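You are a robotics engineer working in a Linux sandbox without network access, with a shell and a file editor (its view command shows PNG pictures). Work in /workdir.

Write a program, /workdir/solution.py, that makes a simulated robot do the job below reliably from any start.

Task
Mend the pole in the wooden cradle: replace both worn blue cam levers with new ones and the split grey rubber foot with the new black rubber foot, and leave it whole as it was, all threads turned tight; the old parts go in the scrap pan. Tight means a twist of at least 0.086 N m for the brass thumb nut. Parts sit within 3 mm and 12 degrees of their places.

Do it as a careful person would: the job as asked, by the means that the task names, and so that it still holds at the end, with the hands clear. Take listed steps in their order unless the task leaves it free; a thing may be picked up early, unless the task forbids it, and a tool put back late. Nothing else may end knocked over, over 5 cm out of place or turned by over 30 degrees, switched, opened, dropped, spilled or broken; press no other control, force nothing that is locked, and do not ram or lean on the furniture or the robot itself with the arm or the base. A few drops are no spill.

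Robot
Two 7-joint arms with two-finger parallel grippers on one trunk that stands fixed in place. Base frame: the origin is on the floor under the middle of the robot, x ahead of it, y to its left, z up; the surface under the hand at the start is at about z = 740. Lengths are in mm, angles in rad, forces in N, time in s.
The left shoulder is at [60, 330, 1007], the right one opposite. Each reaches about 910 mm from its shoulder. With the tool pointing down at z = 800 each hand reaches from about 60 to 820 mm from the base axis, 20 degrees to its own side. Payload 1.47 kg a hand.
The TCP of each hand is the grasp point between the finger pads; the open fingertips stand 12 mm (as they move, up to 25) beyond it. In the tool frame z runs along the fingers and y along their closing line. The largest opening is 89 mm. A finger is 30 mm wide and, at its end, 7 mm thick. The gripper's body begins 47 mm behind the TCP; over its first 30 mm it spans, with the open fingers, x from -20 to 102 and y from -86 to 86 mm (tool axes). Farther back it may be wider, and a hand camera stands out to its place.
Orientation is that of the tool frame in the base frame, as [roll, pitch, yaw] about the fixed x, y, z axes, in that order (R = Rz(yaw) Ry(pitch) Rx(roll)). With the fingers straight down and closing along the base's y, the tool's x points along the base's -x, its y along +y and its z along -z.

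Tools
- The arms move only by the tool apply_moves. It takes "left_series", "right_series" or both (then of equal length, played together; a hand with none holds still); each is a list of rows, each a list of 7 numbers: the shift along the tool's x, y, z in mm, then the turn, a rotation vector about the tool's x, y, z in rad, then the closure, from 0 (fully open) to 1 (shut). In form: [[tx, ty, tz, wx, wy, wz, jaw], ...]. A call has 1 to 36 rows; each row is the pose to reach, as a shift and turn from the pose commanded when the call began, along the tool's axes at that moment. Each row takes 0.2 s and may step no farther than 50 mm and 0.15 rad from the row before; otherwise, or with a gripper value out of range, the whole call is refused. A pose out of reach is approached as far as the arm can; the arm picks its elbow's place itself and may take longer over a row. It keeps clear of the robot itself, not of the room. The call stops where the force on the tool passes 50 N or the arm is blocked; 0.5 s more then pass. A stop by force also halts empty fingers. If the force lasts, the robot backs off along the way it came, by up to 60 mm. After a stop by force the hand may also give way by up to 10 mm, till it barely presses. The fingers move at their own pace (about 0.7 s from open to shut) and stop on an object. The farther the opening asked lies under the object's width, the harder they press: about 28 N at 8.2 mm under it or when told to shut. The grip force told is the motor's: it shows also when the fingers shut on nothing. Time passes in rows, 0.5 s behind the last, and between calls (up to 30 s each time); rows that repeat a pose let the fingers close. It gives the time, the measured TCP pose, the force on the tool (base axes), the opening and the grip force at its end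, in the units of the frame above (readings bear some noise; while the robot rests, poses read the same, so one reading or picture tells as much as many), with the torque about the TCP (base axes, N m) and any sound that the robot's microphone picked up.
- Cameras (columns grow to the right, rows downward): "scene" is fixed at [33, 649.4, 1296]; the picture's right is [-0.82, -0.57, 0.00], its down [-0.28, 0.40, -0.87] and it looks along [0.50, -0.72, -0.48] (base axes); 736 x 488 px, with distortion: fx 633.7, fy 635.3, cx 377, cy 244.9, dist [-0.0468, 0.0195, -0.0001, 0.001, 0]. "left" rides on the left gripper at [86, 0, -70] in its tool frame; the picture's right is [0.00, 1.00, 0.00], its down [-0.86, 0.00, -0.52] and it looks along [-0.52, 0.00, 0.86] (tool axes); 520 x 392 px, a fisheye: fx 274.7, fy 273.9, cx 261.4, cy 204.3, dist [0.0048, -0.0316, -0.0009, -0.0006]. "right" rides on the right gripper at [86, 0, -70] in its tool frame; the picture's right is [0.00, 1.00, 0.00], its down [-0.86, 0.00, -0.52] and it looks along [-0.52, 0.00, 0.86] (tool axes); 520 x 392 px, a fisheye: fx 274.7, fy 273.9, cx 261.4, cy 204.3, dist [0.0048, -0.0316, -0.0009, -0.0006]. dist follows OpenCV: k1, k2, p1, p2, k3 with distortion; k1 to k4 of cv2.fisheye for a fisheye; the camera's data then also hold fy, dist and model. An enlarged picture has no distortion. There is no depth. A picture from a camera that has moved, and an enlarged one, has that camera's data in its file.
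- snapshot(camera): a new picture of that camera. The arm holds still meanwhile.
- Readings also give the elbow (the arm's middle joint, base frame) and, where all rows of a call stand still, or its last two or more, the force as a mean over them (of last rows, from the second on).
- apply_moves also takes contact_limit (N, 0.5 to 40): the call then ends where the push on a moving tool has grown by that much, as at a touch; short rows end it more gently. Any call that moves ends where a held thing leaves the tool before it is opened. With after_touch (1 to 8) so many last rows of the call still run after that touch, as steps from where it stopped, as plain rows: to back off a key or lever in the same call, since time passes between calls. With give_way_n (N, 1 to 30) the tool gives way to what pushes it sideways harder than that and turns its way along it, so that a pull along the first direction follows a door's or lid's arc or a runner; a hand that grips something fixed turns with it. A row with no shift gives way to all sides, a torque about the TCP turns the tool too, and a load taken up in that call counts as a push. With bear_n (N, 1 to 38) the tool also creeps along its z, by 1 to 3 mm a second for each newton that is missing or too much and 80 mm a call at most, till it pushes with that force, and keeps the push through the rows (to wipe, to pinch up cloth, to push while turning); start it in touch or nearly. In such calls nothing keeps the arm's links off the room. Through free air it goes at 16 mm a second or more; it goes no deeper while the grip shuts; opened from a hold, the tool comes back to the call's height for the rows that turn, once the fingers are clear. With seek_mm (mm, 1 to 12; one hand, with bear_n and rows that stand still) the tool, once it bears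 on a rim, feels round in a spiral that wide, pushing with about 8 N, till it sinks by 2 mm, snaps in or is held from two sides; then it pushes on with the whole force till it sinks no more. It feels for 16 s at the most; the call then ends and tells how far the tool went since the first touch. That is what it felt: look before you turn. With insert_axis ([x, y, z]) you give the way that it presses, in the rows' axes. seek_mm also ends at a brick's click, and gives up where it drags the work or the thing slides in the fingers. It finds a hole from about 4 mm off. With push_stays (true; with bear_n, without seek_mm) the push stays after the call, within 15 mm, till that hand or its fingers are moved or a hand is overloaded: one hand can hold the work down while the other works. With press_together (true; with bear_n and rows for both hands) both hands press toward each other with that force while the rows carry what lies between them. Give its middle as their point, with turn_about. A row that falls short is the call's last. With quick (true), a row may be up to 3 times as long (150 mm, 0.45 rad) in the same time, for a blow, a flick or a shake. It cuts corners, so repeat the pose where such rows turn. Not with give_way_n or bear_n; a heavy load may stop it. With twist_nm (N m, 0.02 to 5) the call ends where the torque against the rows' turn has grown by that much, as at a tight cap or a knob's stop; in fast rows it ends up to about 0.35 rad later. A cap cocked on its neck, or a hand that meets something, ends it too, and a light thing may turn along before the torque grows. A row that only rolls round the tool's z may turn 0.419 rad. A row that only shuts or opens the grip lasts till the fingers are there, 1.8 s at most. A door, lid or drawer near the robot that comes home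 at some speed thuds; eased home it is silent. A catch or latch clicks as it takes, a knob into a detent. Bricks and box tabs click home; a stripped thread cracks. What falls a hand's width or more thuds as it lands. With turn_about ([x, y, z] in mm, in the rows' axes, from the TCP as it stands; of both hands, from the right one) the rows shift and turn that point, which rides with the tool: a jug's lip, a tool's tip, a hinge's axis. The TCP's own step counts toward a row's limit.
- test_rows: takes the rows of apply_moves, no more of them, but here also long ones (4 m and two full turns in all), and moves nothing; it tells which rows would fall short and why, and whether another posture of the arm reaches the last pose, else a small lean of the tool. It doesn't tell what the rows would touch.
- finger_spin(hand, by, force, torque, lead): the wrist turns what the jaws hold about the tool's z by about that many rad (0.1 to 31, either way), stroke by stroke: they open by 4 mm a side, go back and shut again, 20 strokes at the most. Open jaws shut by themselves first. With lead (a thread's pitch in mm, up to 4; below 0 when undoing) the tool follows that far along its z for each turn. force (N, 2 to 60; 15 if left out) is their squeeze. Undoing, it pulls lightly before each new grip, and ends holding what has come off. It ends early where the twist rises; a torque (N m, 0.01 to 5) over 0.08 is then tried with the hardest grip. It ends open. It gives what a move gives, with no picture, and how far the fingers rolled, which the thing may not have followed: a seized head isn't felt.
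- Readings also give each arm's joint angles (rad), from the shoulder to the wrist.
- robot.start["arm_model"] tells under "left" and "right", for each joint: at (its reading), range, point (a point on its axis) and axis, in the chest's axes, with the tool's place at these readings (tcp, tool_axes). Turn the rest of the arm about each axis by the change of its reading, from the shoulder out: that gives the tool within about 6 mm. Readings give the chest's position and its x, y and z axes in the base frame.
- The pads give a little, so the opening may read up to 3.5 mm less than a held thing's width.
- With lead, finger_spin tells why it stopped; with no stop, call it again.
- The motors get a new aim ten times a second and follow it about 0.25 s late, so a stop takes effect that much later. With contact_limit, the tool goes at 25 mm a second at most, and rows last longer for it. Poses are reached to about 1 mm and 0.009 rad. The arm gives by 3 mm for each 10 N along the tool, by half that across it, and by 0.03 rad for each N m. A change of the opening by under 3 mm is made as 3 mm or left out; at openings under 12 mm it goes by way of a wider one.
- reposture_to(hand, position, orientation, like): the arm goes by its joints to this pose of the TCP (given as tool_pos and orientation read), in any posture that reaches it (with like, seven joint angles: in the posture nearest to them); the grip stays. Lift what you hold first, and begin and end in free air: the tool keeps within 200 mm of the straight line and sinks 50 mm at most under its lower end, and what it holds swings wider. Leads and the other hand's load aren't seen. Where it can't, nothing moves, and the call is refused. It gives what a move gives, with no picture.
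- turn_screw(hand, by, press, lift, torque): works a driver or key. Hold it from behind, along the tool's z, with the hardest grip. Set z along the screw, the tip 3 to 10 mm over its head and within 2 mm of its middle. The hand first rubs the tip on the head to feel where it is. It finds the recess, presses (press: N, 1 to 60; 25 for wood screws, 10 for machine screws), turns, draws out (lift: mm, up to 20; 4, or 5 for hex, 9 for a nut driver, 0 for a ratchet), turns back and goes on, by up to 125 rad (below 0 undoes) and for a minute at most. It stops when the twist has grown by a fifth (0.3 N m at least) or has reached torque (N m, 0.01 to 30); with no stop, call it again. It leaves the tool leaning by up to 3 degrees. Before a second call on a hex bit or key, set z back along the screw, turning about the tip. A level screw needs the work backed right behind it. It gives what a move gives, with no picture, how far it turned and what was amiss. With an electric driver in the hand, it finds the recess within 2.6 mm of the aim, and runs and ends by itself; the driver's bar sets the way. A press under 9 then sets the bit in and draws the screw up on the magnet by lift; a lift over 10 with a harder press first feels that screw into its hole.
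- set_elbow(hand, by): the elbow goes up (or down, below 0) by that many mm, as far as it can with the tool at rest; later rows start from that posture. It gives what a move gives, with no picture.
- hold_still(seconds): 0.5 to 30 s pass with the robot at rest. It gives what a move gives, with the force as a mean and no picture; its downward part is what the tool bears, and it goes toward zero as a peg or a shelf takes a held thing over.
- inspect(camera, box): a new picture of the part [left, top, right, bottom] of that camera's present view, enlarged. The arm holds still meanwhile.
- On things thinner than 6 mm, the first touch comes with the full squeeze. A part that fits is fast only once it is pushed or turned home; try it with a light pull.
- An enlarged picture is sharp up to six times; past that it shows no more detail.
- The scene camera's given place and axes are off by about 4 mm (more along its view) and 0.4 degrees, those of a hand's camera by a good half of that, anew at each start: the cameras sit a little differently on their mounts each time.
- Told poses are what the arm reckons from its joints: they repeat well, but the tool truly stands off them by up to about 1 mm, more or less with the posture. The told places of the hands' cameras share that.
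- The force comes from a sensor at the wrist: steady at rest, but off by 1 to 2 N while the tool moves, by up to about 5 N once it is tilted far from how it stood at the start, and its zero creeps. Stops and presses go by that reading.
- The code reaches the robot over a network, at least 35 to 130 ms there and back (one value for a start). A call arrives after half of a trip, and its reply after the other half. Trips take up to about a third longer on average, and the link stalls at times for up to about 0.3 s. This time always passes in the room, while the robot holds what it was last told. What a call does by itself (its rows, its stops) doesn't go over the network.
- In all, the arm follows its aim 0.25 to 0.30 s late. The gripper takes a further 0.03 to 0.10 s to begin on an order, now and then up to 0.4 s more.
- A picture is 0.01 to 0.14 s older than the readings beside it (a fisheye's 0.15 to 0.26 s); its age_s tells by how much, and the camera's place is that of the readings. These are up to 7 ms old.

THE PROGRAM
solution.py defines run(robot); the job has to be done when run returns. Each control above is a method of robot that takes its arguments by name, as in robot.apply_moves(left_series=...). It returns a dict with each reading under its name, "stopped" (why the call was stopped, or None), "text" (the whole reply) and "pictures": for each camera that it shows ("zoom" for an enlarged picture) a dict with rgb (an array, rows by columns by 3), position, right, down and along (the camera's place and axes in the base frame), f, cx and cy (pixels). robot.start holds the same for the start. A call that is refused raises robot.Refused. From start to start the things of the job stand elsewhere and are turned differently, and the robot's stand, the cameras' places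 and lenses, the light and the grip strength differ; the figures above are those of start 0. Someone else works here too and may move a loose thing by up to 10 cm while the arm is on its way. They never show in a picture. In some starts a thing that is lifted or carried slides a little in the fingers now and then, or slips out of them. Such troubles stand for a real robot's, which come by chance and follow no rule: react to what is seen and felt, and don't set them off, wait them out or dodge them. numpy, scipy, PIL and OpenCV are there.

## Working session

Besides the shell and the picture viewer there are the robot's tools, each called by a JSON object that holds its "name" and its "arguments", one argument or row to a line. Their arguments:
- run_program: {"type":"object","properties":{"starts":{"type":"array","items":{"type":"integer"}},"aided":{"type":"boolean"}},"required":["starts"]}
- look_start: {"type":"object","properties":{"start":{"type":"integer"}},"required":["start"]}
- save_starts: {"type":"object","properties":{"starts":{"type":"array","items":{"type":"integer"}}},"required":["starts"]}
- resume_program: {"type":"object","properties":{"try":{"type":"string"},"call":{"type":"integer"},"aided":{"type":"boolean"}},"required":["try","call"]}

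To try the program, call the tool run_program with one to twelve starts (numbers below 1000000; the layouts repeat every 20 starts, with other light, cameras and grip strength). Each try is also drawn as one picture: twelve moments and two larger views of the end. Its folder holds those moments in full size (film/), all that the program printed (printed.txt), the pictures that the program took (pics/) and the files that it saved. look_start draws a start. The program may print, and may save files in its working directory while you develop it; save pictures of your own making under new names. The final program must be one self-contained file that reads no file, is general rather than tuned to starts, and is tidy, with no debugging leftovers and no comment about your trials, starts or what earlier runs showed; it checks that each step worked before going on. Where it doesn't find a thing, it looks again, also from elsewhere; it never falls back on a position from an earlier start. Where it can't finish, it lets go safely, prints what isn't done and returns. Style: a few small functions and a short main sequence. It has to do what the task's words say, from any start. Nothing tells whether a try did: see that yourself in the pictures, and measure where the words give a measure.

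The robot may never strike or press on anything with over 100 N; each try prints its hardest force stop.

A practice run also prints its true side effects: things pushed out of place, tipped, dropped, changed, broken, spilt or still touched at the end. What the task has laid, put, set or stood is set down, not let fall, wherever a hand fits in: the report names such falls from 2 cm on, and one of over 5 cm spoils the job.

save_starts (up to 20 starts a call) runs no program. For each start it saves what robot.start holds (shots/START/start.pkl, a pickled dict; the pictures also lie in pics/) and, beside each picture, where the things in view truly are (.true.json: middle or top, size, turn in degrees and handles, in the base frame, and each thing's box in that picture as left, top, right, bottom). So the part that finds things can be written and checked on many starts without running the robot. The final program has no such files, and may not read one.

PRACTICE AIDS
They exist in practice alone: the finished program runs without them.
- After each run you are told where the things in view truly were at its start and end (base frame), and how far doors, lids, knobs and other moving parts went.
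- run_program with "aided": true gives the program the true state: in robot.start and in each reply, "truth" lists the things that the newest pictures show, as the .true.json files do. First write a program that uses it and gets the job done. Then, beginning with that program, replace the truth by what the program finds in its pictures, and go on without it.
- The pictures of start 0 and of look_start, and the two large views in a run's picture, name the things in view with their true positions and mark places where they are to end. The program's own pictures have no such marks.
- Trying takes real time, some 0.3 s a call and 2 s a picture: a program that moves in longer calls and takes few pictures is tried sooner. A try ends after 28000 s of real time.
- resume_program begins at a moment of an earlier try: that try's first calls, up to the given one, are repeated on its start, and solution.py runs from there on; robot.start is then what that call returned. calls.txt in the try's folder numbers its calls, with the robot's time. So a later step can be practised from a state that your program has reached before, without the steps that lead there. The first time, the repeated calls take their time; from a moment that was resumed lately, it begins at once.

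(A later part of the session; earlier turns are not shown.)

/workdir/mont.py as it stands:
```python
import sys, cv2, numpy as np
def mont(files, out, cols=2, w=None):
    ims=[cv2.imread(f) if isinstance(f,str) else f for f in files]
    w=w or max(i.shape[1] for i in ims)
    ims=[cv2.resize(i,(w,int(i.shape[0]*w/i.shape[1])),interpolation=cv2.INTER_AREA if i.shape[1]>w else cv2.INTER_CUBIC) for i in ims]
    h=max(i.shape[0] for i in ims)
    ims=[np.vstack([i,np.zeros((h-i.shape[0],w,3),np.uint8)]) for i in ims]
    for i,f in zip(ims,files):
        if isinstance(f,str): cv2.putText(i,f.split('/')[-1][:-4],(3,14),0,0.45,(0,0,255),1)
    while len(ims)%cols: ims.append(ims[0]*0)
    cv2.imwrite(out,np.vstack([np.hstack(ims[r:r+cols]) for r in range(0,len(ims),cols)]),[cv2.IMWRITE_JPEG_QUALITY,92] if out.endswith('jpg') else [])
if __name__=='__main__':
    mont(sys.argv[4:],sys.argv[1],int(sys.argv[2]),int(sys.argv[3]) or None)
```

```bash
cd /workdir; grep -vE "^(right_|chest|\[\{|left_elbow)" runs/003_start0/printed.txt | cut -c1-220; grep -oE "'brass thumb nut', 'centre': \[486.0, 20[^}]*" runs/003_start0/printed.txt; P=runs/003_start0/pics; ls $P/*.png; python3 mont.py tmp/a.jpg 4 400 $(ls $P/*.png | tail -n +4)
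```

```text
go right t 1.2 [379.4, -330.3, 999.8] [3.138, 0.002, 3.14] F [0.4, 0.1, -0.2] T [-0.01, 0.07, 0.0] open 88.9 0.1 stop None []
go left t 3.2 [410.0, 20.0, 829.9] [3.14, 0.0, -3.14] F [0.3, -0.3, 0.4] T [0.05, 0.04, -0.01] open 88.9 0.1 stop None []
go left t 4.5 [410.2, 20.1, 789.7] [3.141, 0.0, -3.142] F [0.0, 0.2, 0.2] T [-0.02, 0.01, -0.01] open 88.9 0.1 stop None []
go left t 7.9 [410.1, 19.8, 767.2] [3.141, 0.0, -3.142] F [0.0, 0.0, 0.7] T [0.06, 0.0, -0.01] open 88.9 0.4 stop stopped in row 14 (left hand): the force on the tool changed by as much as was asked; the commanded pose n
4, -0.827, 2.396, -0.62, 1.475, -2.532]
left joints allow a turn about the tool's z of: [1.396, -6.283]
stopped in row 14 (left hand): the force on the tool changed by as much as was asked; the commanded pose now lies on the row's line, as far along as the tool got
go left t 8.7 [409.3, 20.3, 789.8] [3.141, 0.0, -3.14] F [0.0, -0.1, 0.0] T [0.04, 0.0, 0.0] open 88.9 0.0 stop None []
go left t 10.0 [410.7, 20.2, 790.0] [3.141, 0.002, -3.14] F [0.1, 0.0, -0.2] T [0.02, 0.02, 0.0] open 39.8 0.1 stop None []
go left t 12.0 [410.3, 19.5, 779.1] [3.141, 0.0, -3.142] F [-0.2, -0.3, 0.6] T [0.02, -0.03, -0.01] open 39.8 0.0 stop stopped in row 7 (left hand): the force on the tool changed by as much as was asked; the commanded po

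go left t 12.9 [410.2, 20.5, 789.7] [3.141, 0.002, -3.14] F [0.2, -0.2, 0.0] T [0.02, 0.03, -0.01] open 39.8 0.1 stop None []
go left t 14.3 [410.2, 19.3, 789.7] [3.141, 0.0, -3.14] F [0.1, 0.2, 0.0] T [-0.02, 0.02, -0.01] open 23.8 0.1 stop None []
go left t 16.3 [409.9, 19.8, 780.3] [-3.14, -0.002, 3.136] F [0.0, 0.3, 0.7] T [-0.01, 0.04, 0.0] open 23.8 0.2 stop stopped in row 7 (left hand): the force on the tool changed by as much as was asked; the commanded pose

go left t 17.1 [409.4, 20.1, 789.6] [-3.14, -0.003, -3.136] F [0.1, -0.1, -0.1] T [0.02, 0.02, 0.0] open 23.8 0.2 stop None []
go left t 18.4 [410.9, 19.7, 789.5] [-3.14, -0.004, 3.136] F [0.0, -0.3, 0.2] T [0.05, 0.0, -0.01] open 14.8 0.0 stop None []
go left t 20.4 [410.4, 20.6, 780.2] [-3.141, 0.002, 3.138] F [-0.1, -0.1, 0.8] T [0.05, 0.01, -0.02] open 14.8 0.0 stop stopped in row 7 (left hand): the force on the tool changed by as much as was asked; the commanded p

go left t 21.1 [409.7, 19.3, 789.9] [-3.141, 0.002, 3.138] F [0.1, 0.0, 0.1] T [0.01, 0.01, -0.01] open 14.8 0.1 stop None []
go left t 22.5 [410.4, 19.8, 789.8] [3.141, 0.002, -3.136] F [-0.2, -0.2, -0.2] T [0.03, -0.03, 0.0] open 5.5 0.0 stop None []
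go left t 24.6 [409.6, 20.2, 779.8] [3.141, 0.002, -3.136] F [-0.3, -0.1, 0.7] T [0.07, -0.01, 0.01] open 5.5 0.1 stop stopped in row 8 (left hand): the force on the tool changed by as much as was asked; the commanded po

go left t 25.4 [410.6, 20.2, 789.5] [-3.141, 0.002, 3.138] F [-0.3, -0.4, -0.1] T [0.07, -0.03, 0.0] open 5.5 0.0 stop None []
go left t 26.5 [409.6, 20.4, 870.2] [-3.141, -0.007, 3.138] F [-0.1, -0.2, 0.1] T [0.04, 0.01, -0.02] open 29.6 0.0 stop None []
go left t 27.5 [487.6, 19.6, 870.4] [3.138, -0.002, -3.138] F [-0.3, -1.1, 0.1] T [0.14, -0.03, 0.0] open 29.6 0.1 stop None []
go left t 28.3 [486.2, 19.9, 845.6] [-3.138, 0.005, -3.136] F [0.1, 0.2, -0.3] T [-0.03, 0.01, -0.01] open 29.6 0.1 stop None []
go left t 29.1 [484.2, 20.2, 844.3] [3.138, -0.002, 3.138] F [-0.3, 0.0, 0.1] T [0.01, -0.03, -0.01] open 29.6 0.1 stop None []
go left t 29.9 [486.3, 19.8, 845.5] [-3.138, 0.004, 3.138] F [-0.2, -0.1, 0.0] T [0.03, -0.02, 0.0] open 29.6 0.1 stop None []
go left t 31.2 [486.4, 20.0, 827.1] [3.136, -0.002, -3.136] F [-0.4, -0.1, 0.2] T [0.02, -0.05, 0.0] open 29.6 0.1 stop None []
t: 64.3
left_tool_pos: [487.3, 20.3, 829.6]
left_orientation: [3.14, 0.004, -0.282]
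left_ft_force: [-0.4, -0.2, 0.0]
left_mean force: [-0.28, -0.18, 0.19]
left_wrist_torque: [0.03, -0.05, 0.0]
left_opening: 24.6
left_grasp_force: 0.1
left_joint angles: [0.986, 0.393, -0.386, 1.979, 0.202, 0.808, 0.202]
fingers rolled: -6.004
strokes: 4
t: 100.8
left_tool_pos: [485.7, 20.4, 838.6]
left_orientation: [-3.127, -0.003, 2.684]
left_ft_force: [-0.1, 1.0, -1.3]
left_wrist_torque: [-0.08, 0.04, -0.01]
left_opening: 15.2
left_grasp_force: 27.8
left_joint angles: [1.23, 0.429, -0.658, 1.97, 0.363, 0.857, 3.06]
fingers rolled: -9.25
strokes: 4
stopped: it has come off its thread and is still held
'brass thumb nut', 'centre': [486.0, 20.0, 814.0], 'size': [16.0, 15.0, 12.0], 'yaw': 45.0, 'tilt': 2, 'foot_top_z': [807.0, 820.0]
runs/003_start0/pics/000_left.png
runs/003_start0/pics/000_right.png
runs/003_start0/pics/000_scene.png
runs/003_start0/pics/024_left.png
runs/003_start0/pics/030_left.png
runs/003_start0/pics/031_zoom.png
runs/003_start0/pics/032_zoom.png
runs/003_start0/pics/035_left.png
runs/003_start0/pics/036_zoom.png
runs/003_start0/pics/037_zoom.png
runs/003_start0/pics/040_left.png
runs/003_start0/pics/041_zoom.png
runs/003_start0/pics/042_zoom.png
```

View /workdir/tmp/a.jpg

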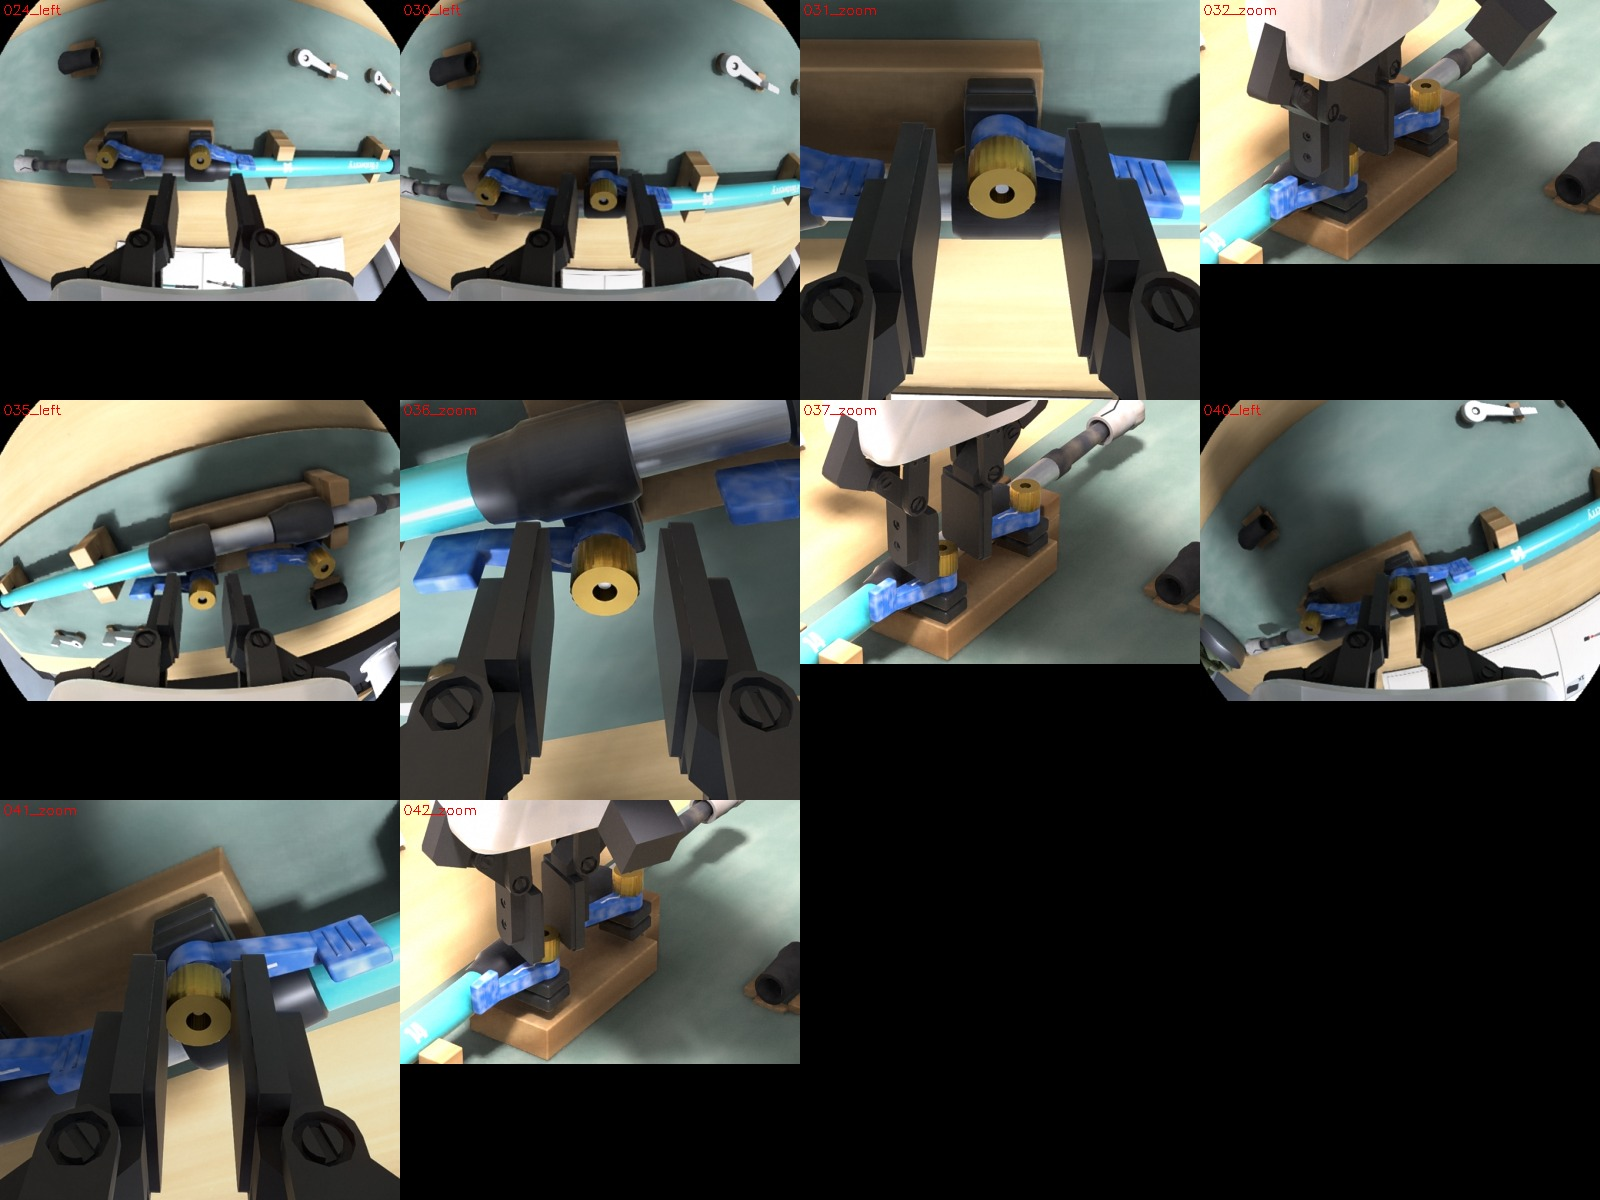

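```bash
cd /workdir; cat > lib0.py <<'EOF'
import numpy as np, cv2
from scipy.spatial.transform import Rotation as Rot

def down(yaw=0.0):
    return Rot.from_euler('z', yaw).as_matrix() @ np.diag([-1.0, 1.0, -1.0])

class Arm:
    def __init__(s, robot, name):
        s.r, s.n = robot, name
        s.last = robot.start
        s.jaw = max(0.0, 1 - robot.start[name + '_opening'] / 89.0)
        if robot.start[name + '_grasp_force'] > 5: s.jaw = 1.0
        s.sync()
    def sync(s): s.cp, s.cR = s.p, s.R
    @property
    def p(s): return np.array(s.last[s.n + '_tool_pos'], float)
    @property
    def R(s): return Rot.from_euler('xyz', s.last[s.n + '_orientation']).as_matrix()
    def path(s, poses, tag='go', **kw):
        rows = []
        for p, R, jaw in poses:
            rows.append([float(v) for v in [*(s.cR.T @ (np.array(p, float) - s.cp)), *Rot.from_matrix(s.cR.T @ R).as_rotvec(), jaw]])
        s.last = s.r.apply_moves(**{s.n + '_series': rows}, **kw)
        s.cp, s.cR, s.jaw = np.array(poses[-1][0], float), poses[-1][1], poses[-1][2]
        if s.last['stopped'] or 'bear_n' in kw: s.sync()
        s.show(tag)
        return s.last
    def line(s, p0, R0, p, R, jaw, step=40, turn=0.14, hold=0):
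        d = np.array(p, float) - p0
        w = Rot.from_matrix(R0.T @ R).as_rotvec()
        n = int(max(1, np.ceil(np.linalg.norm(d) / step), np.ceil(np.linalg.norm(w) / turn)))
        return [(p0 + d * k / n, R0 @ Rot.from_rotvec(w * k / n).as_matrix(), jaw) for k in list(range(1, n + 1)) + [n] * hold]
    def go(s, p=None, R=None, op=None, step=40, turn=0.14, hold=0, tag='go', **kw):
        jaw = s.jaw if op is None else 1 - op / 89
        return s.path(s.line(s.cp, s.cR, s.cp if p is None else p, s.cR if R is None else R, jaw, step, turn, hold), tag, **kw)
    def show(s, tag):
        l = s.last; n = s.n
        print(tag, n[0], 't', l['t'], l[n + '_tool_pos'], 'err', np.round(s.p - s.cp, 1), np.round(Rot.from_matrix(s.R @ s.cR.T).as_rotvec() * 1000).astype(int), 'F', l.get(n + '_mean force', l[n + '_ft_force']), 'T', l[n + '_wrist_torque'], 'op', l[n + '_opening'], l[n + '_grasp_force'], (l['stopped'] or '')[:70], [x for x in l['text'].split('\n') if 'sound' in x or 'heard' in x] or '')

def project(pic, P):
    P = np.atleast_2d(P) - pic['position']
    c = np.stack([P @ pic['right'], P @ pic['down'], P @ pic['along']], 1)
    x, y = c[:, 0] / c[:, 2], c[:, 1] / c[:, 2]
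    r = np.hypot(x, y) + 1e-12
    if pic.get('model') == 'fisheye':
        t = np.arctan(r); k = pic['dist']
        sc = t * (1 + k[0] * t**2 + k[1] * t**4 + k[2] * t**6 + k[3] * t**8) / r
    elif pic.get('model') == 'radial':
        k = pic['dist']; sc = 1 + k[0] * r**2 + k[1] * r**4
    else: sc = 1
    return np.stack([pic['cx'] + pic['f'] * x * sc, pic['cy'] + pic.get('fy', pic['f']) * y * sc], 1)

def zoom(robot, cam, P, half, pic=None):
    pic = pic or robot.snapshot(camera=cam)['pictures'][cam]
    u, v = project(pic, P)[0]
    return robot.inspect(camera=cam, box=[int(u - half), int(v - half), int(u + half), int(v + half)])

def truth(r, *names):
    for t in r.get('truth', []):
        if any(n in t['name'] for n in names): print('   truth', t['name'], t['centre'], t.get('yaw'), t.get('tilt'), t.get('foot_top_z'))

def scene(robot, *names):
    r = robot.inspect(camera='scene', box=[325, 225, 465, 325]); truth(r, *names)
EOF
cat lib0.py > solution.py; cat >> solution.py <<'EOF'

def run(robot):
    L, R = Arm(robot, 'left'), Arm(robot, 'right')
    R.go([380, -330, 1000], down())
    L.go([486, 20, 870], down(), op=26)
    for k in range(3):
        L.last = robot.hold_still(seconds=0.5); L.show('hold')
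    for k in range(3): L.go()
    for k in range(6): L.go(L.cp + [0.3, 0, 0], tag='x+')
    for k in range(6): L.go(L.cp + [-0.3, 0, 0], tag='x-')
    for k in range(4): L.go(L.cp + [0, 0.3, 0], tag='y+')
    for k in range(4): L.go(L.cp + [0, -0.3, 0], tag='y-')
    L.go([486, 20, 828], step=10, hold=2)
    z = 828
    for k in range(24):
        L.go([486, 20, z], down(-1.3), op=26, turn=0.4, hold=1, tag='back')
        L.go(op=0, tag='shut')
        z += 0.8 * 2.6 / 2 / np.pi
        L.go([486, 20, z], down(1.3), turn=0.14, hold=2, tag='turn')
        L.go(op=26, tag='open')
        if k % 2 == 1: scene(robot, 'nut')
EOF
```

```text
(no output)
```

{"name": "run_program", "arguments": {
  "starts": [0],
  "aided": true
}}

```text
start 0: the program ran to its end; ended at 243 s after 137 calls; force stops 0; side effects: none; picture: runs/004_start0/film.png
truly, at the start (base frame, mm): white cam lever middle [410.0, 228.0, 770.0], turned -90.0 degrees; white cam lever middle [410.0, 128.0, 770.0], turned -90.0 degrees; brass thumb nut middle [486.0, 20.0, 805.0], turned -90.0 degrees; brass thumb nut middle [486.0, -55.0, 805.0], turned -90.0 degrees; black rubber foot middle [408.0, -90.0, 767.0], turned -90.0 degrees; worn blue cam lever middle [488.0, 38.0, 799.0], turned -90.0 degrees; worn blue cam lever middle [488.0, -37.0, 799.0], turned -90.0 degrees; split grey rubber foot middle [508.0, -184.0, 787.0], turned 180.0 degrees; scrap pan middle [507.0, -390.0, 773.0], turned 86.0 degrees; teal hire pole middle [500.0, 135.0, 793.0], turned -90.0 degrees; pole service board middle [458.0, 40.0, 769.0], turned -90.0 degrees
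truly, at the end (base frame, mm): white cam lever middle [410.0, 228.0, 770.0], turned -90.0 degrees; white cam lever middle [410.0, 128.0, 770.0], turned -90.0 degrees; brass thumb nut middle [486.0, 20.0, 810.0], turned -140.0 degrees; brass thumb nut middle [486.0, -55.0, 805.0], turned -90.0 degrees; black rubber foot middle [408.0, -90.0, 767.0], turned -90.0 degrees; worn blue cam lever middle [486.0, 38.0, 797.0], turned -83.0 degrees; worn blue cam lever middle [488.0, -37.0, 799.0], turned -90.0 degrees; split grey rubber foot middle [508.0, -184.0, 787.0], turned -180.0 degrees; scrap pan middle [507.0, -390.0, 773.0], turned 86.0 degrees; pole service board middle [458.0, 40.0, 769.0], turned -90.0 degrees; teal hire pole middle [500.0, 135.0, 793.0], turned -90.0 degrees; pole leaflet middle [794.0, 89.0, 873.0], turned -93.0 degrees; green hiking shorts middle [529.0, -642.0, 773.0], its own corners (two of the hem, then the upper outer ends) [[482.0, -632.0, 741.0], [487.0, -749.0, 741.0], [596.0, -764.0, 745.0], [622.0, -615.0, 743.0]], the middle of its top edge [551.0, -719.0, 741.0], 19% lying open
] err [ 0.8  0.  -0.6] [4 0 6] F [-0.03, 0.1, 0.29] T [0.01, 0.01, 0.0] op 26.1 0.1  
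   truth brass thumb nut [487.0, 20.0, 810.0] -15.0 0 [804.0, 816.0]
   truth brass thumb nut [487.0, -55.0, 805.0] -90.0 0 [799.0, 811.0]
back l t 209.3 [486.3, 19.6, 834.1] err [ 0.3 -0.4 -0.5] [-2  0  1] F [0.0, -0.1, 0.0] T [0.03, 0.01, -0.01] op 26.1 0.0  
shut l t 210.4 [486.3, 19.7, 833.9] err [ 0.3 -0.3 -0.7] [-1 -2  3] F [-0.03, 0.03, 0.26] T [0.0, -0.01, -0.01] op 16.0 27.2  
turn l t 215.2 [486.3, 20.3, 834.0] err [ 0.3  0.3 -1. ] [ 2 -1  4] F [-0.22, -0.08, 0.35] T [0.02, -0.03, 0.0] op 16.0 27.5  
open l t 216.2 [486.3, 20.2, 834.0] err [ 0.3  0.2 -1. ] [ 2 -1  4] F [-0.16, -0.05, 0.27] T [0.0, -0.03, 0.0] op 26.1 0.0  
back l t 218.4 [486.0, 20.0, 834.0] err [ 0.  0. -1.] [ 0 -2  1] F [-0.1, 0.0, 0.4] T [0.01, -0.01, 0.0] op 26.1 0.1  
shut l t 219.3 [486.0, 19.9, 834.0] err [ 0.  -0.1 -1. ] [ 0 -2  1] F [-0.22, 0.06, 0.3] T [0.01, -0.04, 0.0] op 15.6 27.7  
turn l t 224.1 [486.4, 19.8, 834.2] err [ 0.4 -0.2 -1.1] [2 1 3] F [-0.26, -0.03, 0.3] T [0.02, -0.02, -0.01] op 15.6 28.0  
open l t 225.1 [486.4, 19.8, 834.2] err [ 0.4 -0.2 -1.1] [2 1 3] F [-0.19, 0.01, 0.32] T [0.03, -0.02, 0.0] op 25.7 0.0  
   truth brass thumb nut [486.0, 20.0, 810.0] -77.0 0 [804.0, 816.0]
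   truth brass thumb nut [487.0, -55.0, 805.0] -90.0 0 [799.0, 811.0]
back l t 227.4 [485.6, 19.6, 834.5] err [-0.4 -0.4 -0.8] [ 1 -3  1] F [0.0, 0.2, 0.4] T [-0.03, -0.01, -0.01] op 25.7 0.2  
shut l t 228.3 [486.3, 20.1, 834.5] err [ 0.3  0.1 -0.8] [ 1 -3  1] F [-0.12, 0.13, 0.31] T [0.01, -0.05, -0.01] op 15.2 27.6  
turn l t 233.1 [486.1, 19.9, 834.6] err [ 0.1 -0.1 -1. ] [3 1 2] F [-0.24, 0.17, 0.45] T [-0.03, -0.02, -0.01] op 15.2 27.8  
open l t 234.1 [486.1, 19.9, 834.6] err [ 0.1 -0.1 -1. ] [3 1 2] F [-0.18, 0.14, 0.37] T [0.0, -0.03, -0.01] op 25.7 0.0  
back l t 236.4 [486.3, 19.9, 834.5] err [ 0.3 -0.1 -1.1] [-3  1  3] F [0.0, 0.3, 0.6] T [-0.03, -0.02, -0.01] op 25.7 0.1  
shut l t 237.4 [486.4, 20.0, 834.5] err [ 0.4  0.  -1.1] [-3 -1  3] F [-0.11, 0.09, 0.35] T [0.01, -0.03, -0.01] op 15.2 28.1  
turn l t 242.2 [486.0, 19.7, 834.7] err [ 0.  -0.3 -1.2] [0 0 4] F [-0.26, -0.07, 0.41] T [0.0, -0.03, -0.02] op 15.2 27.8  
open l t 243.1 [486.0, 19.7, 834.7] err [ 0.  -0.3 -1.2] [0 0 4] F [-0.19, -0.02, 0.39] T [0.01, -0.05, -0.02] op 25.7 0.0  
   truth brass thumb nut [486.0, 20.0, 810.0] -140.0 0 [804.0, 816.0]
   truth brass thumb nut [486.0, -55.0, 805.0] -90.0 0 [799.0, 811.0]
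```

```bash
cd /workdir; head -34 runs/004_start0/printed.txt | cut -c1-150; grep -E "^turn|truth.*, (19|2[01]).0" runs/004_start0/printed.txt | cut -c1-150
```

```text
go r t 1.2 [379.4, -330.3, 999.8] err [-0.6 -0.3 -0.2] [ 4 -2 -2] F [0.4, 0.1, -0.2] T [-0.01, 0.07, 0.0] op 88.9 0.1  
go l t 3.4 [486.0, 20.3, 869.1] err [ 0.   0.3 -0.9] [1 1 2] F [-0.3, 0.0, 0.0] T [0.02, -0.04, -0.01] op 26.1 0.1  
hold l t 4.4 [486.1, 20.2, 869.5] err [ 0.1  0.2 -0.5] [-2  0  2] F [-0.04, -0.11, 0.01] T [0.04, 0.0, -0.01] op 26.1 0.0  
hold l t 5.5 [486.1, 20.3, 869.5] err [ 0.1  0.3 -0.5] [-2  0  2] F [0.0, -0.12, -0.04] T [0.01, -0.01, -0.01] op 26.1 0.1  
hold l t 6.5 [486.1, 20.2, 869.5] err [ 0.1  0.2 -0.5] [-2  0  2] F [-0.02, -0.11, 0.0] T [0.04, 0.02, -0.01] op 26.1 0.1  
go l t 7.3 [486.1, 20.2, 869.5] err [ 0.1  0.2 -0.5] [-2  0  2] F [0.0, -0.1, 0.01] T [0.02, 0.04, -0.01] op 26.1 0.0  
go l t 8.1 [486.1, 20.3, 869.5] err [ 0.1  0.3 -0.5] [-2  0  2] F [0.0, -0.11, 0.0] T [0.03, 0.02, -0.01] op 26.1 0.1  
go l t 8.8 [486.1, 20.3, 869.5] err [ 0.1  0.3 -0.5] [-2  0  2] F [0.01, -0.12, 0.0] T [0.01, 0.02, -0.01] op 26.1 0.1  
x+ l t 9.6 [486.1, 20.3, 869.5] err [-0.2  0.3 -0.5] [-2  0  2] F [0.1, -0.1, 0.0] T [0.02, 0.02, -0.01] op 26.1 0.0  
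x+ l t 10.4 [486.1, 20.2, 869.5] err [-0.5  0.2 -0.5] [-2  0  2] F [0.0, -0.2, 0.0] T [0.05, 0.0, -0.01] op 26.1 0.0  
x+ l t 11.1 [486.1, 20.2, 869.5] err [-0.8  0.2 -0.5] [-2  0  2] F [-0.1, -0.1, 0.0] T [0.02, 0.0, 0.0] op 26.1 0.1  
x+ l t 11.9 [487.5, 20.3, 869.4] err [ 0.3  0.3 -0.6] [-2  1  2] F [-0.2, 0.2, 0.1] T [0.0, 0.0, -0.01] op 26.1 0.1  
x+ l t 12.7 [487.4, 20.1, 870.3] err [-0.1  0.1  0.3] [-2  0  2] F [0.0, -0.2, 0.1] T [0.05, 0.02, -0.02] op 26.1 0.1  
x+ l t 13.5 [487.4, 20.1, 870.3] err [-0.4  0.1  0.3] [-2  0  2] F [-0.1, 0.0, 0.1] T [0.01, 0.0, -0.02] op 26.1 0.1  
x- l t 14.2 [487.4, 20.1, 870.3] err [-0.1  0.1  0.3] [-2  0  2] F [-0.2, -0.1, 0.1] T [0.02, -0.02, -0.01] op 26.1 0.1  
x- l t 15.0 [487.4, 20.1, 870.3] err [0.2 0.1 0.3] [-2  0  2] F [-0.2, 0.0, 0.2] T [0.01, -0.01, -0.02] op 26.1 0.1  
x- l t 15.8 [487.4, 20.1, 870.3] err [0.5 0.1 0.3] [-2  0  2] F [0.1, -0.1, 0.1] T [0.03, 0.02, -0.02] op 26.1 0.1  
x- l t 16.6 [486.8, 19.3, 870.2] err [ 0.2 -0.7  0.2] [-2  0  2] F [-0.2, -0.1, 0.1] T [0.03, -0.02, -0.01] op 26.1 0.0  
x- l t 17.3 [486.8, 19.4, 870.2] err [ 0.5 -0.6  0.2] [-2  0  2] F [-0.2, -0.2, -0.1] T [0.04, -0.02, -0.01] op 26.1 0.1  
x- l t 18.1 [486.1, 20.5, 870.4] err [0.1 0.5 0.4] [-2  0  2] F [0.0, -0.2, 0.0] T [0.03, 0.01, -0.01] op 26.1 0.0  
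y+ l t 18.9 [486.0, 20.5, 870.3] err [0.  0.2 0.3] [-2  0  2] F [-0.1, -0.2, 0.1] T [0.04, 0.0, -0.01] op 26.1 0.0  
y+ l t 19.6 [486.0, 20.5, 870.3] err [ 0.  -0.1  0.3] [-2  0  2] F [0.0, -0.2, 0.1] T [0.03, 0.02, 0.0] op 26.1 0.1  
y+ l t 20.4 [486.0, 20.5, 870.3] err [ 0.  -0.4  0.3] [-2  0  2] F [-0.1, -0.4, 0.2] T [0.06, 0.01, 0.0] op 26.1 0.0  
y+ l t 21.2 [486.3, 21.7, 870.0] err [0.3 0.5 0. ] [-2  0  2] F [-0.1, -0.2, 0.1] T [0.02, -0.02, -0.01] op 26.1 0.0  
y- l t 22.0 [486.3, 21.6, 870.1] err [0.3 0.7 0.1] [-2  0  2] F [-0.2, -0.2, 0.1] T [0.04, -0.02, -0.02] op 26.1 0.0  
y- l t 22.7 [486.2, 20.3, 870.4] err [ 0.2 -0.3  0.4] [-2  0  0] F [-0.2, -0.2, -0.1] T [0.02, -0.01, -0.02] op 26.1 0.0  
y- l t 23.5 [486.2, 20.4, 870.3] err [0.2 0.1 0.3] [-2  0  2] F [-0.3, -0.1, -0.1] T [0.01, -0.02, -0.01] op 26.1 0.1  
y- l t 24.3 [486.2, 20.4, 870.4] err [0.2 0.4 0.4] [-2  0  2] F [-0.2, 0.0, -0.1] T [-0.02, -0.02, -0.02] op 26.1 0.1  
go l t 26.2 [485.6, 19.9, 827.6] err [-0.4 -0.1 -0.4] [-2  1  2] F [-0.09, -0.15, -0.09] T [0.06, -0.04, -0.01] op 26.1 0.1  
back l t 29.2 [485.5, 19.5, 827.2] err [-0.5 -0.5 -0.8] [0 1 1] F [-0.1, -0.1, 0.2] T [0.03, -0.01, -0.01] op 26.1 0.1  
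shut l t 30.1 [485.9, 19.6, 827.3] err [-0.1 -0.4 -0.7] [0 1 1] F [0.63, 0.0, 0.16] T [0.0, -0.01, -0.02] op 16.0 27.7  
turn l t 35.7 [485.8, 19.7, 827.7] err [-0.2 -0.3 -0.6] [ 0 -2  1] F [0.63, 0.24, 0.28] T [-0.04, -0.06, -0.01] op 15.2 27.7  
open l t 36.7 [485.9, 19.8, 828.7] err [-0.1 -0.2  0.4] [ 0 -2  1] F [-0.02, -0.02, -0.32] T [0.02, -0.01, -0.02] op 25.7 0.0  
back l t 38.8 [486.7, 19.6, 827.9] err [ 0.7 -0.4 -0.4] [-3  3  1] F [-0.2, 0.0, 0.3] T [0.0, -0.03, 0.0] op 25.7 0.1  
turn l t 35.7 [485.8, 19.7, 827.7] err [-0.2 -0.3 -0.6] [ 0 -2  1] F [0.63, 0.24, 0.28] T [-0.04, -0.06, -0.01] op 15.2 27.7  
turn l t 44.6 [486.1, 19.7, 827.9] err [ 0.1 -0.3 -0.8] [ 2 -2  3] F [-0.2, -0.03, 0.13] T [0.01, -0.02, 0.01] op 15.2 27.9  
   truth brass thumb nut [486.0, 21.0, 805.0] -175.0 0 [799.0, 811.0]
turn l t 53.5 [486.2, 20.3, 828.8] err [ 0.2  0.3 -0.2] [-2  0  0] F [0.18, 0.18, 0.29] T [0.02, 0.01, 0.01] op 15.6 27.8  
turn l t 62.6 [486.3, 19.9, 829.1] err [ 0.3 -0.1 -0.2] [0 2 3] F [-0.61, 0.33, 0.53] T [0.04, -0.01, 0.02] op 16.0 27.7  
   truth brass thumb nut [486.0, 20.0, 806.0] 123.0 0 [800.0, 812.0]
turn l t 71.6 [486.5, 20.1, 829.3] err [ 0.5  0.1 -0.4] [-3 -1  1] F [-0.25, 0.19, 0.48] T [0.02, -0.03, 0.0] op 16.0 28.5  
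turn l t 80.5 [485.9, 20.0, 829.7] err [-0.1  0.  -0.3] [-3 -3 -1] F [0.16, -0.06, 0.44] T [0.01, -0.04, 0.01] op 16.0 27.3  
   truth brass thumb nut [486.0, 20.0, 807.0] 60.0 0 [801.0, 813.0]
turn l t 89.6 [486.2, 20.5, 830.2] err [ 0.2  0.5 -0.1] [ 1 -2 -1] F [0.07, 0.03, 0.67] T [0.02, -0.01, 0.0] op 15.6 28.3  
turn l t 98.5 [486.1, 20.1, 830.5] err [ 0.1  0.1 -0.1] [ 1 -4 -3] F [-0.07, -0.21, 0.68] T [0.03, -0.01, 0.01] op 15.6 28.4  
   truth brass thumb nut [486.0, 20.0, 807.0] -1.0 0 [801.0, 813.0]
turn l t 107.6 [486.4, 19.8, 830.3] err [ 0.4 -0.2 -0.7] [-1 -3  1] F [-0.05, -0.06, 0.57] T [-0.01, -0.03, 0.01] op 15.2 27.2  
turn l t 116.5 [486.6, 19.9, 831.1] err [ 0.6 -0.1 -0.2] [ 1 -3  2] F [-0.18, -0.23, 0.74] T [-0.03, -0.01, 0.01] op 15.6 27.7  
   truth brass thumb nut [487.0, 20.0, 808.0] -64.0 0 [802.0, 814.0]
turn l t 125.5 [486.2, 20.0, 831.1] err [ 0.2  0.  -0.5] [-2 -1  1] F [0.1, -0.29, 0.4] T [0.0, -0.05, 0.01] op 16.0 27.6  
turn l t 134.6 [486.6, 20.0, 831.6] err [ 0.6  0.  -0.4] [ 0 -2  1] F [0.02, 0.03, 0.48] T [0.02, -0.04, 0.0] op 16.0 28.0  
   truth brass thumb nut [487.0, 20.0, 809.0] -126.0 0 [803.0, 815.0]
turn l t 143.5 [486.7, 20.0, 832.0] err [ 0.7  0.  -0.3] [-3 -3  2] F [-0.27, -0.18, 0.29] T [0.01, -0.04, 0.02] op 16.0 27.7  
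turn l t 152.4 [486.1, 20.1, 831.9] err [ 0.1  0.1 -0.7] [0 1 1] F [-0.36, 0.22, 0.45] T [-0.03, -0.03, -0.01] op 16.0 27.6  
   truth brass thumb nut [486.0, 20.0, 809.0] 172.0 0 [803.0, 815.0]
turn l t 161.5 [486.3, 20.0, 832.9] err [ 0.3  0.  -0.1] [ 1 -2 -1] F [-0.3, -0.1, 0.4] T [0.02, -0.04, 0.0] op 15.6 27.6  
turn l t 170.4 [486.0, 19.9, 832.7] err [ 0.  -0.1 -0.6] [ 3 -1 -3] F [0.04, -0.04, 0.3] T [0.04, 0.0, -0.01] op 15.2 28.0  
   truth brass thumb nut [486.0, 20.0, 810.0] 110.0 0 [804.0, 816.0]
turn l t 179.4 [485.9, 20.2, 833.1] err [-0.1  0.2 -0.5] [ 1 -2 -1] F [-0.06, -0.2, 0.19] T [0.03, 0.0, 0.0] op 15.6 27.2  
turn l t 188.2 [486.4, 19.8, 833.2] err [ 0.4 -0.2 -0.8] [ 3  1 -3] F [-0.22, -0.25, 0.31] T [0.04, 0.0, -0.01] op 15.6 28.2  
   truth brass thumb nut [486.0, 20.0, 810.0] 46.0 0 [804.0, 816.0]
turn l t 197.2 [486.4, 20.0, 833.4] err [ 0.4  0.  -0.9] [0 2 4] F [-0.31, -0.48, 0.33] T [0.01, -0.02, 0.01] op 16.0 27.5  
turn l t 206.1 [486.8, 20.0, 834.0] err [ 0.8  0.  -0.6] [ 4  0 -3] F [-0.13, -0.01, 0.22] T [-0.03, -0.01, -0.01] op 16.0 28.0  
   truth brass thumb nut [487.0, 20.0, 810.0] -15.0 0 [804.0, 816.0]
turn l t 215.2 [486.3, 20.3, 834.0] err [ 0.3  0.3 -1. ] [ 2 -1  4] F [-0.22, -0.08, 0.35] T [0.02, -0.03, 0.0] op 16.0 27.5  
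turn l t 224.1 [486.4, 19.8, 834.2] err [ 0.4 -0.2 -1.1] [2 1 3] F [-0.26, -0.03, 0.3] T [0.02, -0.02, -0.01] op 15.6 28.0  
   truth brass thumb nut [486.0, 20.0, 810.0] -77.0 0 [804.0, 816.0]
turn l t 233.1 [486.1, 19.9, 834.6] err [ 0.1 -0.1 -1. ] [3 1 2] F [-0.24, 0.17, 0.45] T [-0.03, -0.02, -0.01] op 15.2 27.8  
turn l t 242.2 [486.0, 19.7, 834.7] err [ 0.  -0.3 -1.2] [0 0 4] F [-0.26, -0.07, 0.41] T [0.0, -0.03, -0.02] op 15.2 27.8  
   truth brass thumb nut [486.0, 20.0, 810.0] -140.0 0 [804.0, 816.0]
```

```bash
cd /workdir; python3 - <<'EOF'
s=open('lib0.py').read()
s=s.replace("""    def show(s, tag):""","""    def settle(s, p, tol=0.3, tries=8):
        p = np.array(p, float)
        for k in range(tries):
            e = s.p - p
            if np.hypot(e[0], e[1]) < tol: break
            s.path([(p + [0, 0, 2.5], s.cR, s.jaw), (p + [0, 0, 2.5], s.cR, s.jaw), (p, s.cR, s.jaw), (p, s.cR, s.jaw)], 'settle')
    def show(s, tag):""")
open('lib0.py','w').write(s)
EOF
cat lib0.py > solution.py; cat >> solution.py <<'EOF'

def run(robot):
    L, R = Arm(robot, 'left'), Arm(robot, 'right')
    L.go([486, 20, 832], down(0), turn=0.4)
    L.go(op=0)
    L.go([486, 20, 845], step=2, hold=2)
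    scene(robot, 'nut', 'blue')
    zoom(robot, 'left', [486, 20, 810], 50)
    L.go([486, 20, 860])
    L.go([410, 20, 860])
    L.go([410, 20, 795])
    L.go([410, 20, 770], step=1.5, contact_limit=2)
    L.go(op=30, hold=2)
    L.go([410, 20, 850])
    zoom(robot, 'left', [410, 20, 761], 40)
    # lever
    L.go([495, 57, 870], down(np.pi / 2), op=22)
    r = zoom(robot, 'left', [490, 38, 800], 60); truth(r, 'blue')
    L.go([493, 57, 822], step=5, contact_limit=3)
    r = zoom(robot, 'left', [490, 38, 800], 70); truth(r, 'blue')
    scene(robot)
    L.go(op=0, hold=2)
    r = zoom(robot, 'left', [490, 38, 800], 70); truth(r, 'blue')
    for k in range(5):
        L.go(L.cp + [0, 0, 4], step=1, hold=2)
        scene(robot, 'blue', 'nut')
    L.go([493, 57, 870])
    r = zoom(robot, 'left', [490, 38, 830], 70); truth(r, 'blue')
    L.go([410, -30, 870])
    L.go([410, -30, 795])
    L.go([410, -30, 770], step=1.5, contact_limit=2)
    L.go(op=30, hold=2)
    L.go([410, -30, 860], op=60)
    r = zoom(robot, 'left', [410, -50, 760], 70); truth(r, 'blue')
    L.go([486, 20, 870], down(0), op=60)
    L.go([486, 20, 840], down(0))
    r = zoom(robot, 'left', [486, 20, 800], 45)
    L.go([460, 20, 850], Rot.from_euler('y', -0.6).as_matrix() @ down())
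    r = zoom(robot, 'left', [486, 20, 800], 45)
    L.go([486, 20, 870], down(0))
    L.go([486, -10, 880], down(np.pi / 2))
    L.go([486, -10, 860], Rot.from_euler('x', 0.6).as_matrix() @ down(np.pi / 2))
    r = zoom(robot, 'left', [496, 20, 795], 55)
    L.go([486, 20, 900], down(0))
    L.go([408, 110, 900], down(0))
    L.go([408, 110, 820], down(0))
    L.go([395, 125, 800], Rot.from_euler('y', -0.6).as_matrix() @ down())
    r = zoom(robot, 'left', [408, 128, 765], 70)
EOF
```

```text
(no output)
```

{"name": "resume_program", "arguments": {
  "try": "004_start0",
  "call": 137,
  "aided": true
}}

```text
start 0: the program ran to its end; ended at 299 s after 62 calls; force stops 0; side effects: none; picture: runs/005_start0/film.png
truly, at the start (base frame, mm): white cam lever middle [410.0, 228.0, 770.0], turned -90.0 degrees; white cam lever middle [410.0, 128.0, 770.0], turned -90.0 degrees; brass thumb nut middle [486.0, 20.0, 805.0], turned -90.0 degrees; brass thumb nut middle [486.0, -55.0, 805.0], turned -90.0 degrees; black rubber foot middle [408.0, -90.0, 767.0], turned -90.0 degrees; worn blue cam lever middle [488.0, 38.0, 799.0], turned -90.0 degrees; worn blue cam lever middle [488.0, -37.0, 799.0], turned -90.0 degrees; split grey rubber foot middle [508.0, -184.0, 787.0], turned 180.0 degrees; scrap pan middle [507.0, -390.0, 773.0], turned 86.0 degrees; teal hire pole middle [500.0, 135.0, 793.0], turned -90.0 degrees; pole service board middle [458.0, 40.0, 769.0], turned -90.0 degrees
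truly, at the end (base frame, mm): white cam lever middle [410.0, 228.0, 770.0], turned -90.0 degrees; white cam lever middle [410.0, 128.0, 770.0], turned -90.0 degrees; brass thumb nut middle [411.0, 20.0, 761.0], turned -140.0 degrees; brass thumb nut middle [487.0, -56.0, 805.0], turned -90.0 degrees; black rubber foot middle [408.0, -91.0, 767.0], turned -159.0 degrees; worn blue cam lever middle [407.0, -50.0, 774.0], turned -84.0 degrees; worn blue cam lever middle [489.0, -38.0, 799.0], turned -90.0 degrees; split grey rubber foot middle [509.0, -185.0, 787.0], turned 179.0 degrees; scrap pan middle [507.0, -390.0, 773.0], turned 86.0 degrees; pole service board middle [458.0, 40.0, 769.0], turned -90.0 degrees; teal hire pole middle [500.0, 134.0, 793.0], turned -90.0 degrees; pole leaflet middle [794.0, 89.0, 873.0], turned -93.0 degrees; green hiking shorts middle [529.0, -642.0, 773.0], its own corners (two of the hem, then the upper outer ends) [[482.0, -632.0, 741.0], [487.0, -749.0, 741.0], [596.0, -764.0, 745.0], [622.0, -615.0, 743.0]], the middle of its top edge [551.0, -719.0, 741.0], 19% lying open
thumb nut [487.0, -56.0, 805.0] -90.0 0 [799.0, 811.0]
   truth worn blue cam lever [488.0, 38.0, 817.0] -84.0 9 [804.0, 831.0]
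   truth worn blue cam lever [489.0, -38.0, 799.0] -90.0 0 [790.0, 808.0]
go l t 273.8 [493.6, 56.9, 869.9] err [ 0.6 -0.1 -0.1] [0 0 0] F [-0.1, 0.0, 0.2] T [0.02, -0.03, -0.01] op 5.5 26.7  
   truth worn blue cam lever [489.0, 38.0, 845.0] -84.0 9 [831.0, 858.0]
   truth worn blue cam lever [489.0, -38.0, 799.0] -90.0 0 [790.0, 808.0]
go l t 275.3 [410.7, -30.0, 869.0] err [ 0.7  0.  -1. ] [0 0 0] F [-0.2, 0.1, 0.1] T [0.01, -0.03, -0.01] op 5.5 26.9  
go l t 276.2 [411.8, -30.3, 796.9] err [ 1.8 -0.3  1.9] [-9  0  1] F [0.3, 1.1, 4.1] T [-0.1, -0.03, 0.01] op 5.5 26.6  
go l t 277.3 [411.7, -30.4, 796.9] err [0. 0. 0.] [0 0 0] F [0.0, 0.9, 1.7] T [-0.05, -0.01, 0.0] op 5.5 27.0 stopped in row 2 (left hand): the force on the tool changed by as much 
go l t 278.7 [411.0, -30.5, 796.8] err [-0.7 -0.1 -0.1] [13 -1 -1] F [-0.21, 0.14, 0.39] T [0.03, -0.05, -0.01] op 30.0 0.1  
go l t 279.7 [409.1, -30.6, 860.1] err [-0.9 -0.6  0.1] [13 -3 -1] F [0.0, 0.1, -0.1] T [0.0, -0.01, -0.01] op 60.1 0.1  
   truth worn blue cam lever [407.0, -50.0, 774.0] -84.0 25 [755.0, 794.0]
   truth worn blue cam lever [489.0, -38.0, 799.0] -90.0 0 [790.0, 808.0]
go l t 282.8 [484.9, 19.9, 870.3] err [-1.1 -0.1  0.3] [11 -2 -4] F [-0.3, 0.1, -0.2] T [0.01, -0.04, 0.0] op 60.1 0.1  
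go l t 283.5 [484.8, 19.4, 840.4] err [-1.2 -0.6  0.4] [11 -2 -2] F [-0.3, 0.0, 0.3] T [0.01, -0.05, -0.02] op 60.1 0.0  
go l t 285.2 [459.5, 19.6, 850.2] err [-0.5 -0.4  0.2] [15  0 -4] F [1.3, -0.4, -0.4] T [0.06, 0.1, 0.01] op 60.1 0.0  
go l t 286.9 [485.1, 19.5, 870.5] err [-0.9 -0.5  0.5] [9 0 2] F [0.0, 0.1, 0.5] T [0.02, -0.02, -0.02] op 60.1 0.0  
go l t 289.9 [485.5, -10.7, 879.6] err [-0.5 -0.7 -0.4] [12  4  0] F [-0.4, 0.1, 0.0] T [-0.01, -0.06, -0.01] op 60.1 0.0  
go l t 291.4 [486.2, -10.2, 860.4] err [ 0.2 -0.2  0.4] [7 1 1] F [0.1, 0.0, 1.0] T [-0.07, -0.04, -0.01] op 60.1 0.2  
go l t 294.6 [485.1, 19.6, 900.0] err [-0.9 -0.4  0. ] [ 9 -2  1] F [-0.3, 0.1, 0.1] T [0.0, -0.05, 0.0] op 60.1 0.0  
go l t 296.0 [406.6, 109.2, 900.8] err [-1.4 -0.8  0.8] [ 9 -3  1] F [-0.3, -0.3, 0.5] T [0.06, -0.04, -0.01] op 60.1 0.2  
go l t 296.9 [407.1, 110.1, 821.0] err [-0.9  0.1  1. ] [11 -2  1] F [-0.7, 0.2, 0.2] T [-0.01, -0.12, 0.0] op 60.1 0.0  
go l t 298.5 [394.3, 125.0, 800.8] err [-0.7  0.   0.8] [ 9 -2 -3] F [1.2, -0.3, -0.8] T [0.04, 0.06, 0.01] op 60.1 0.0
```

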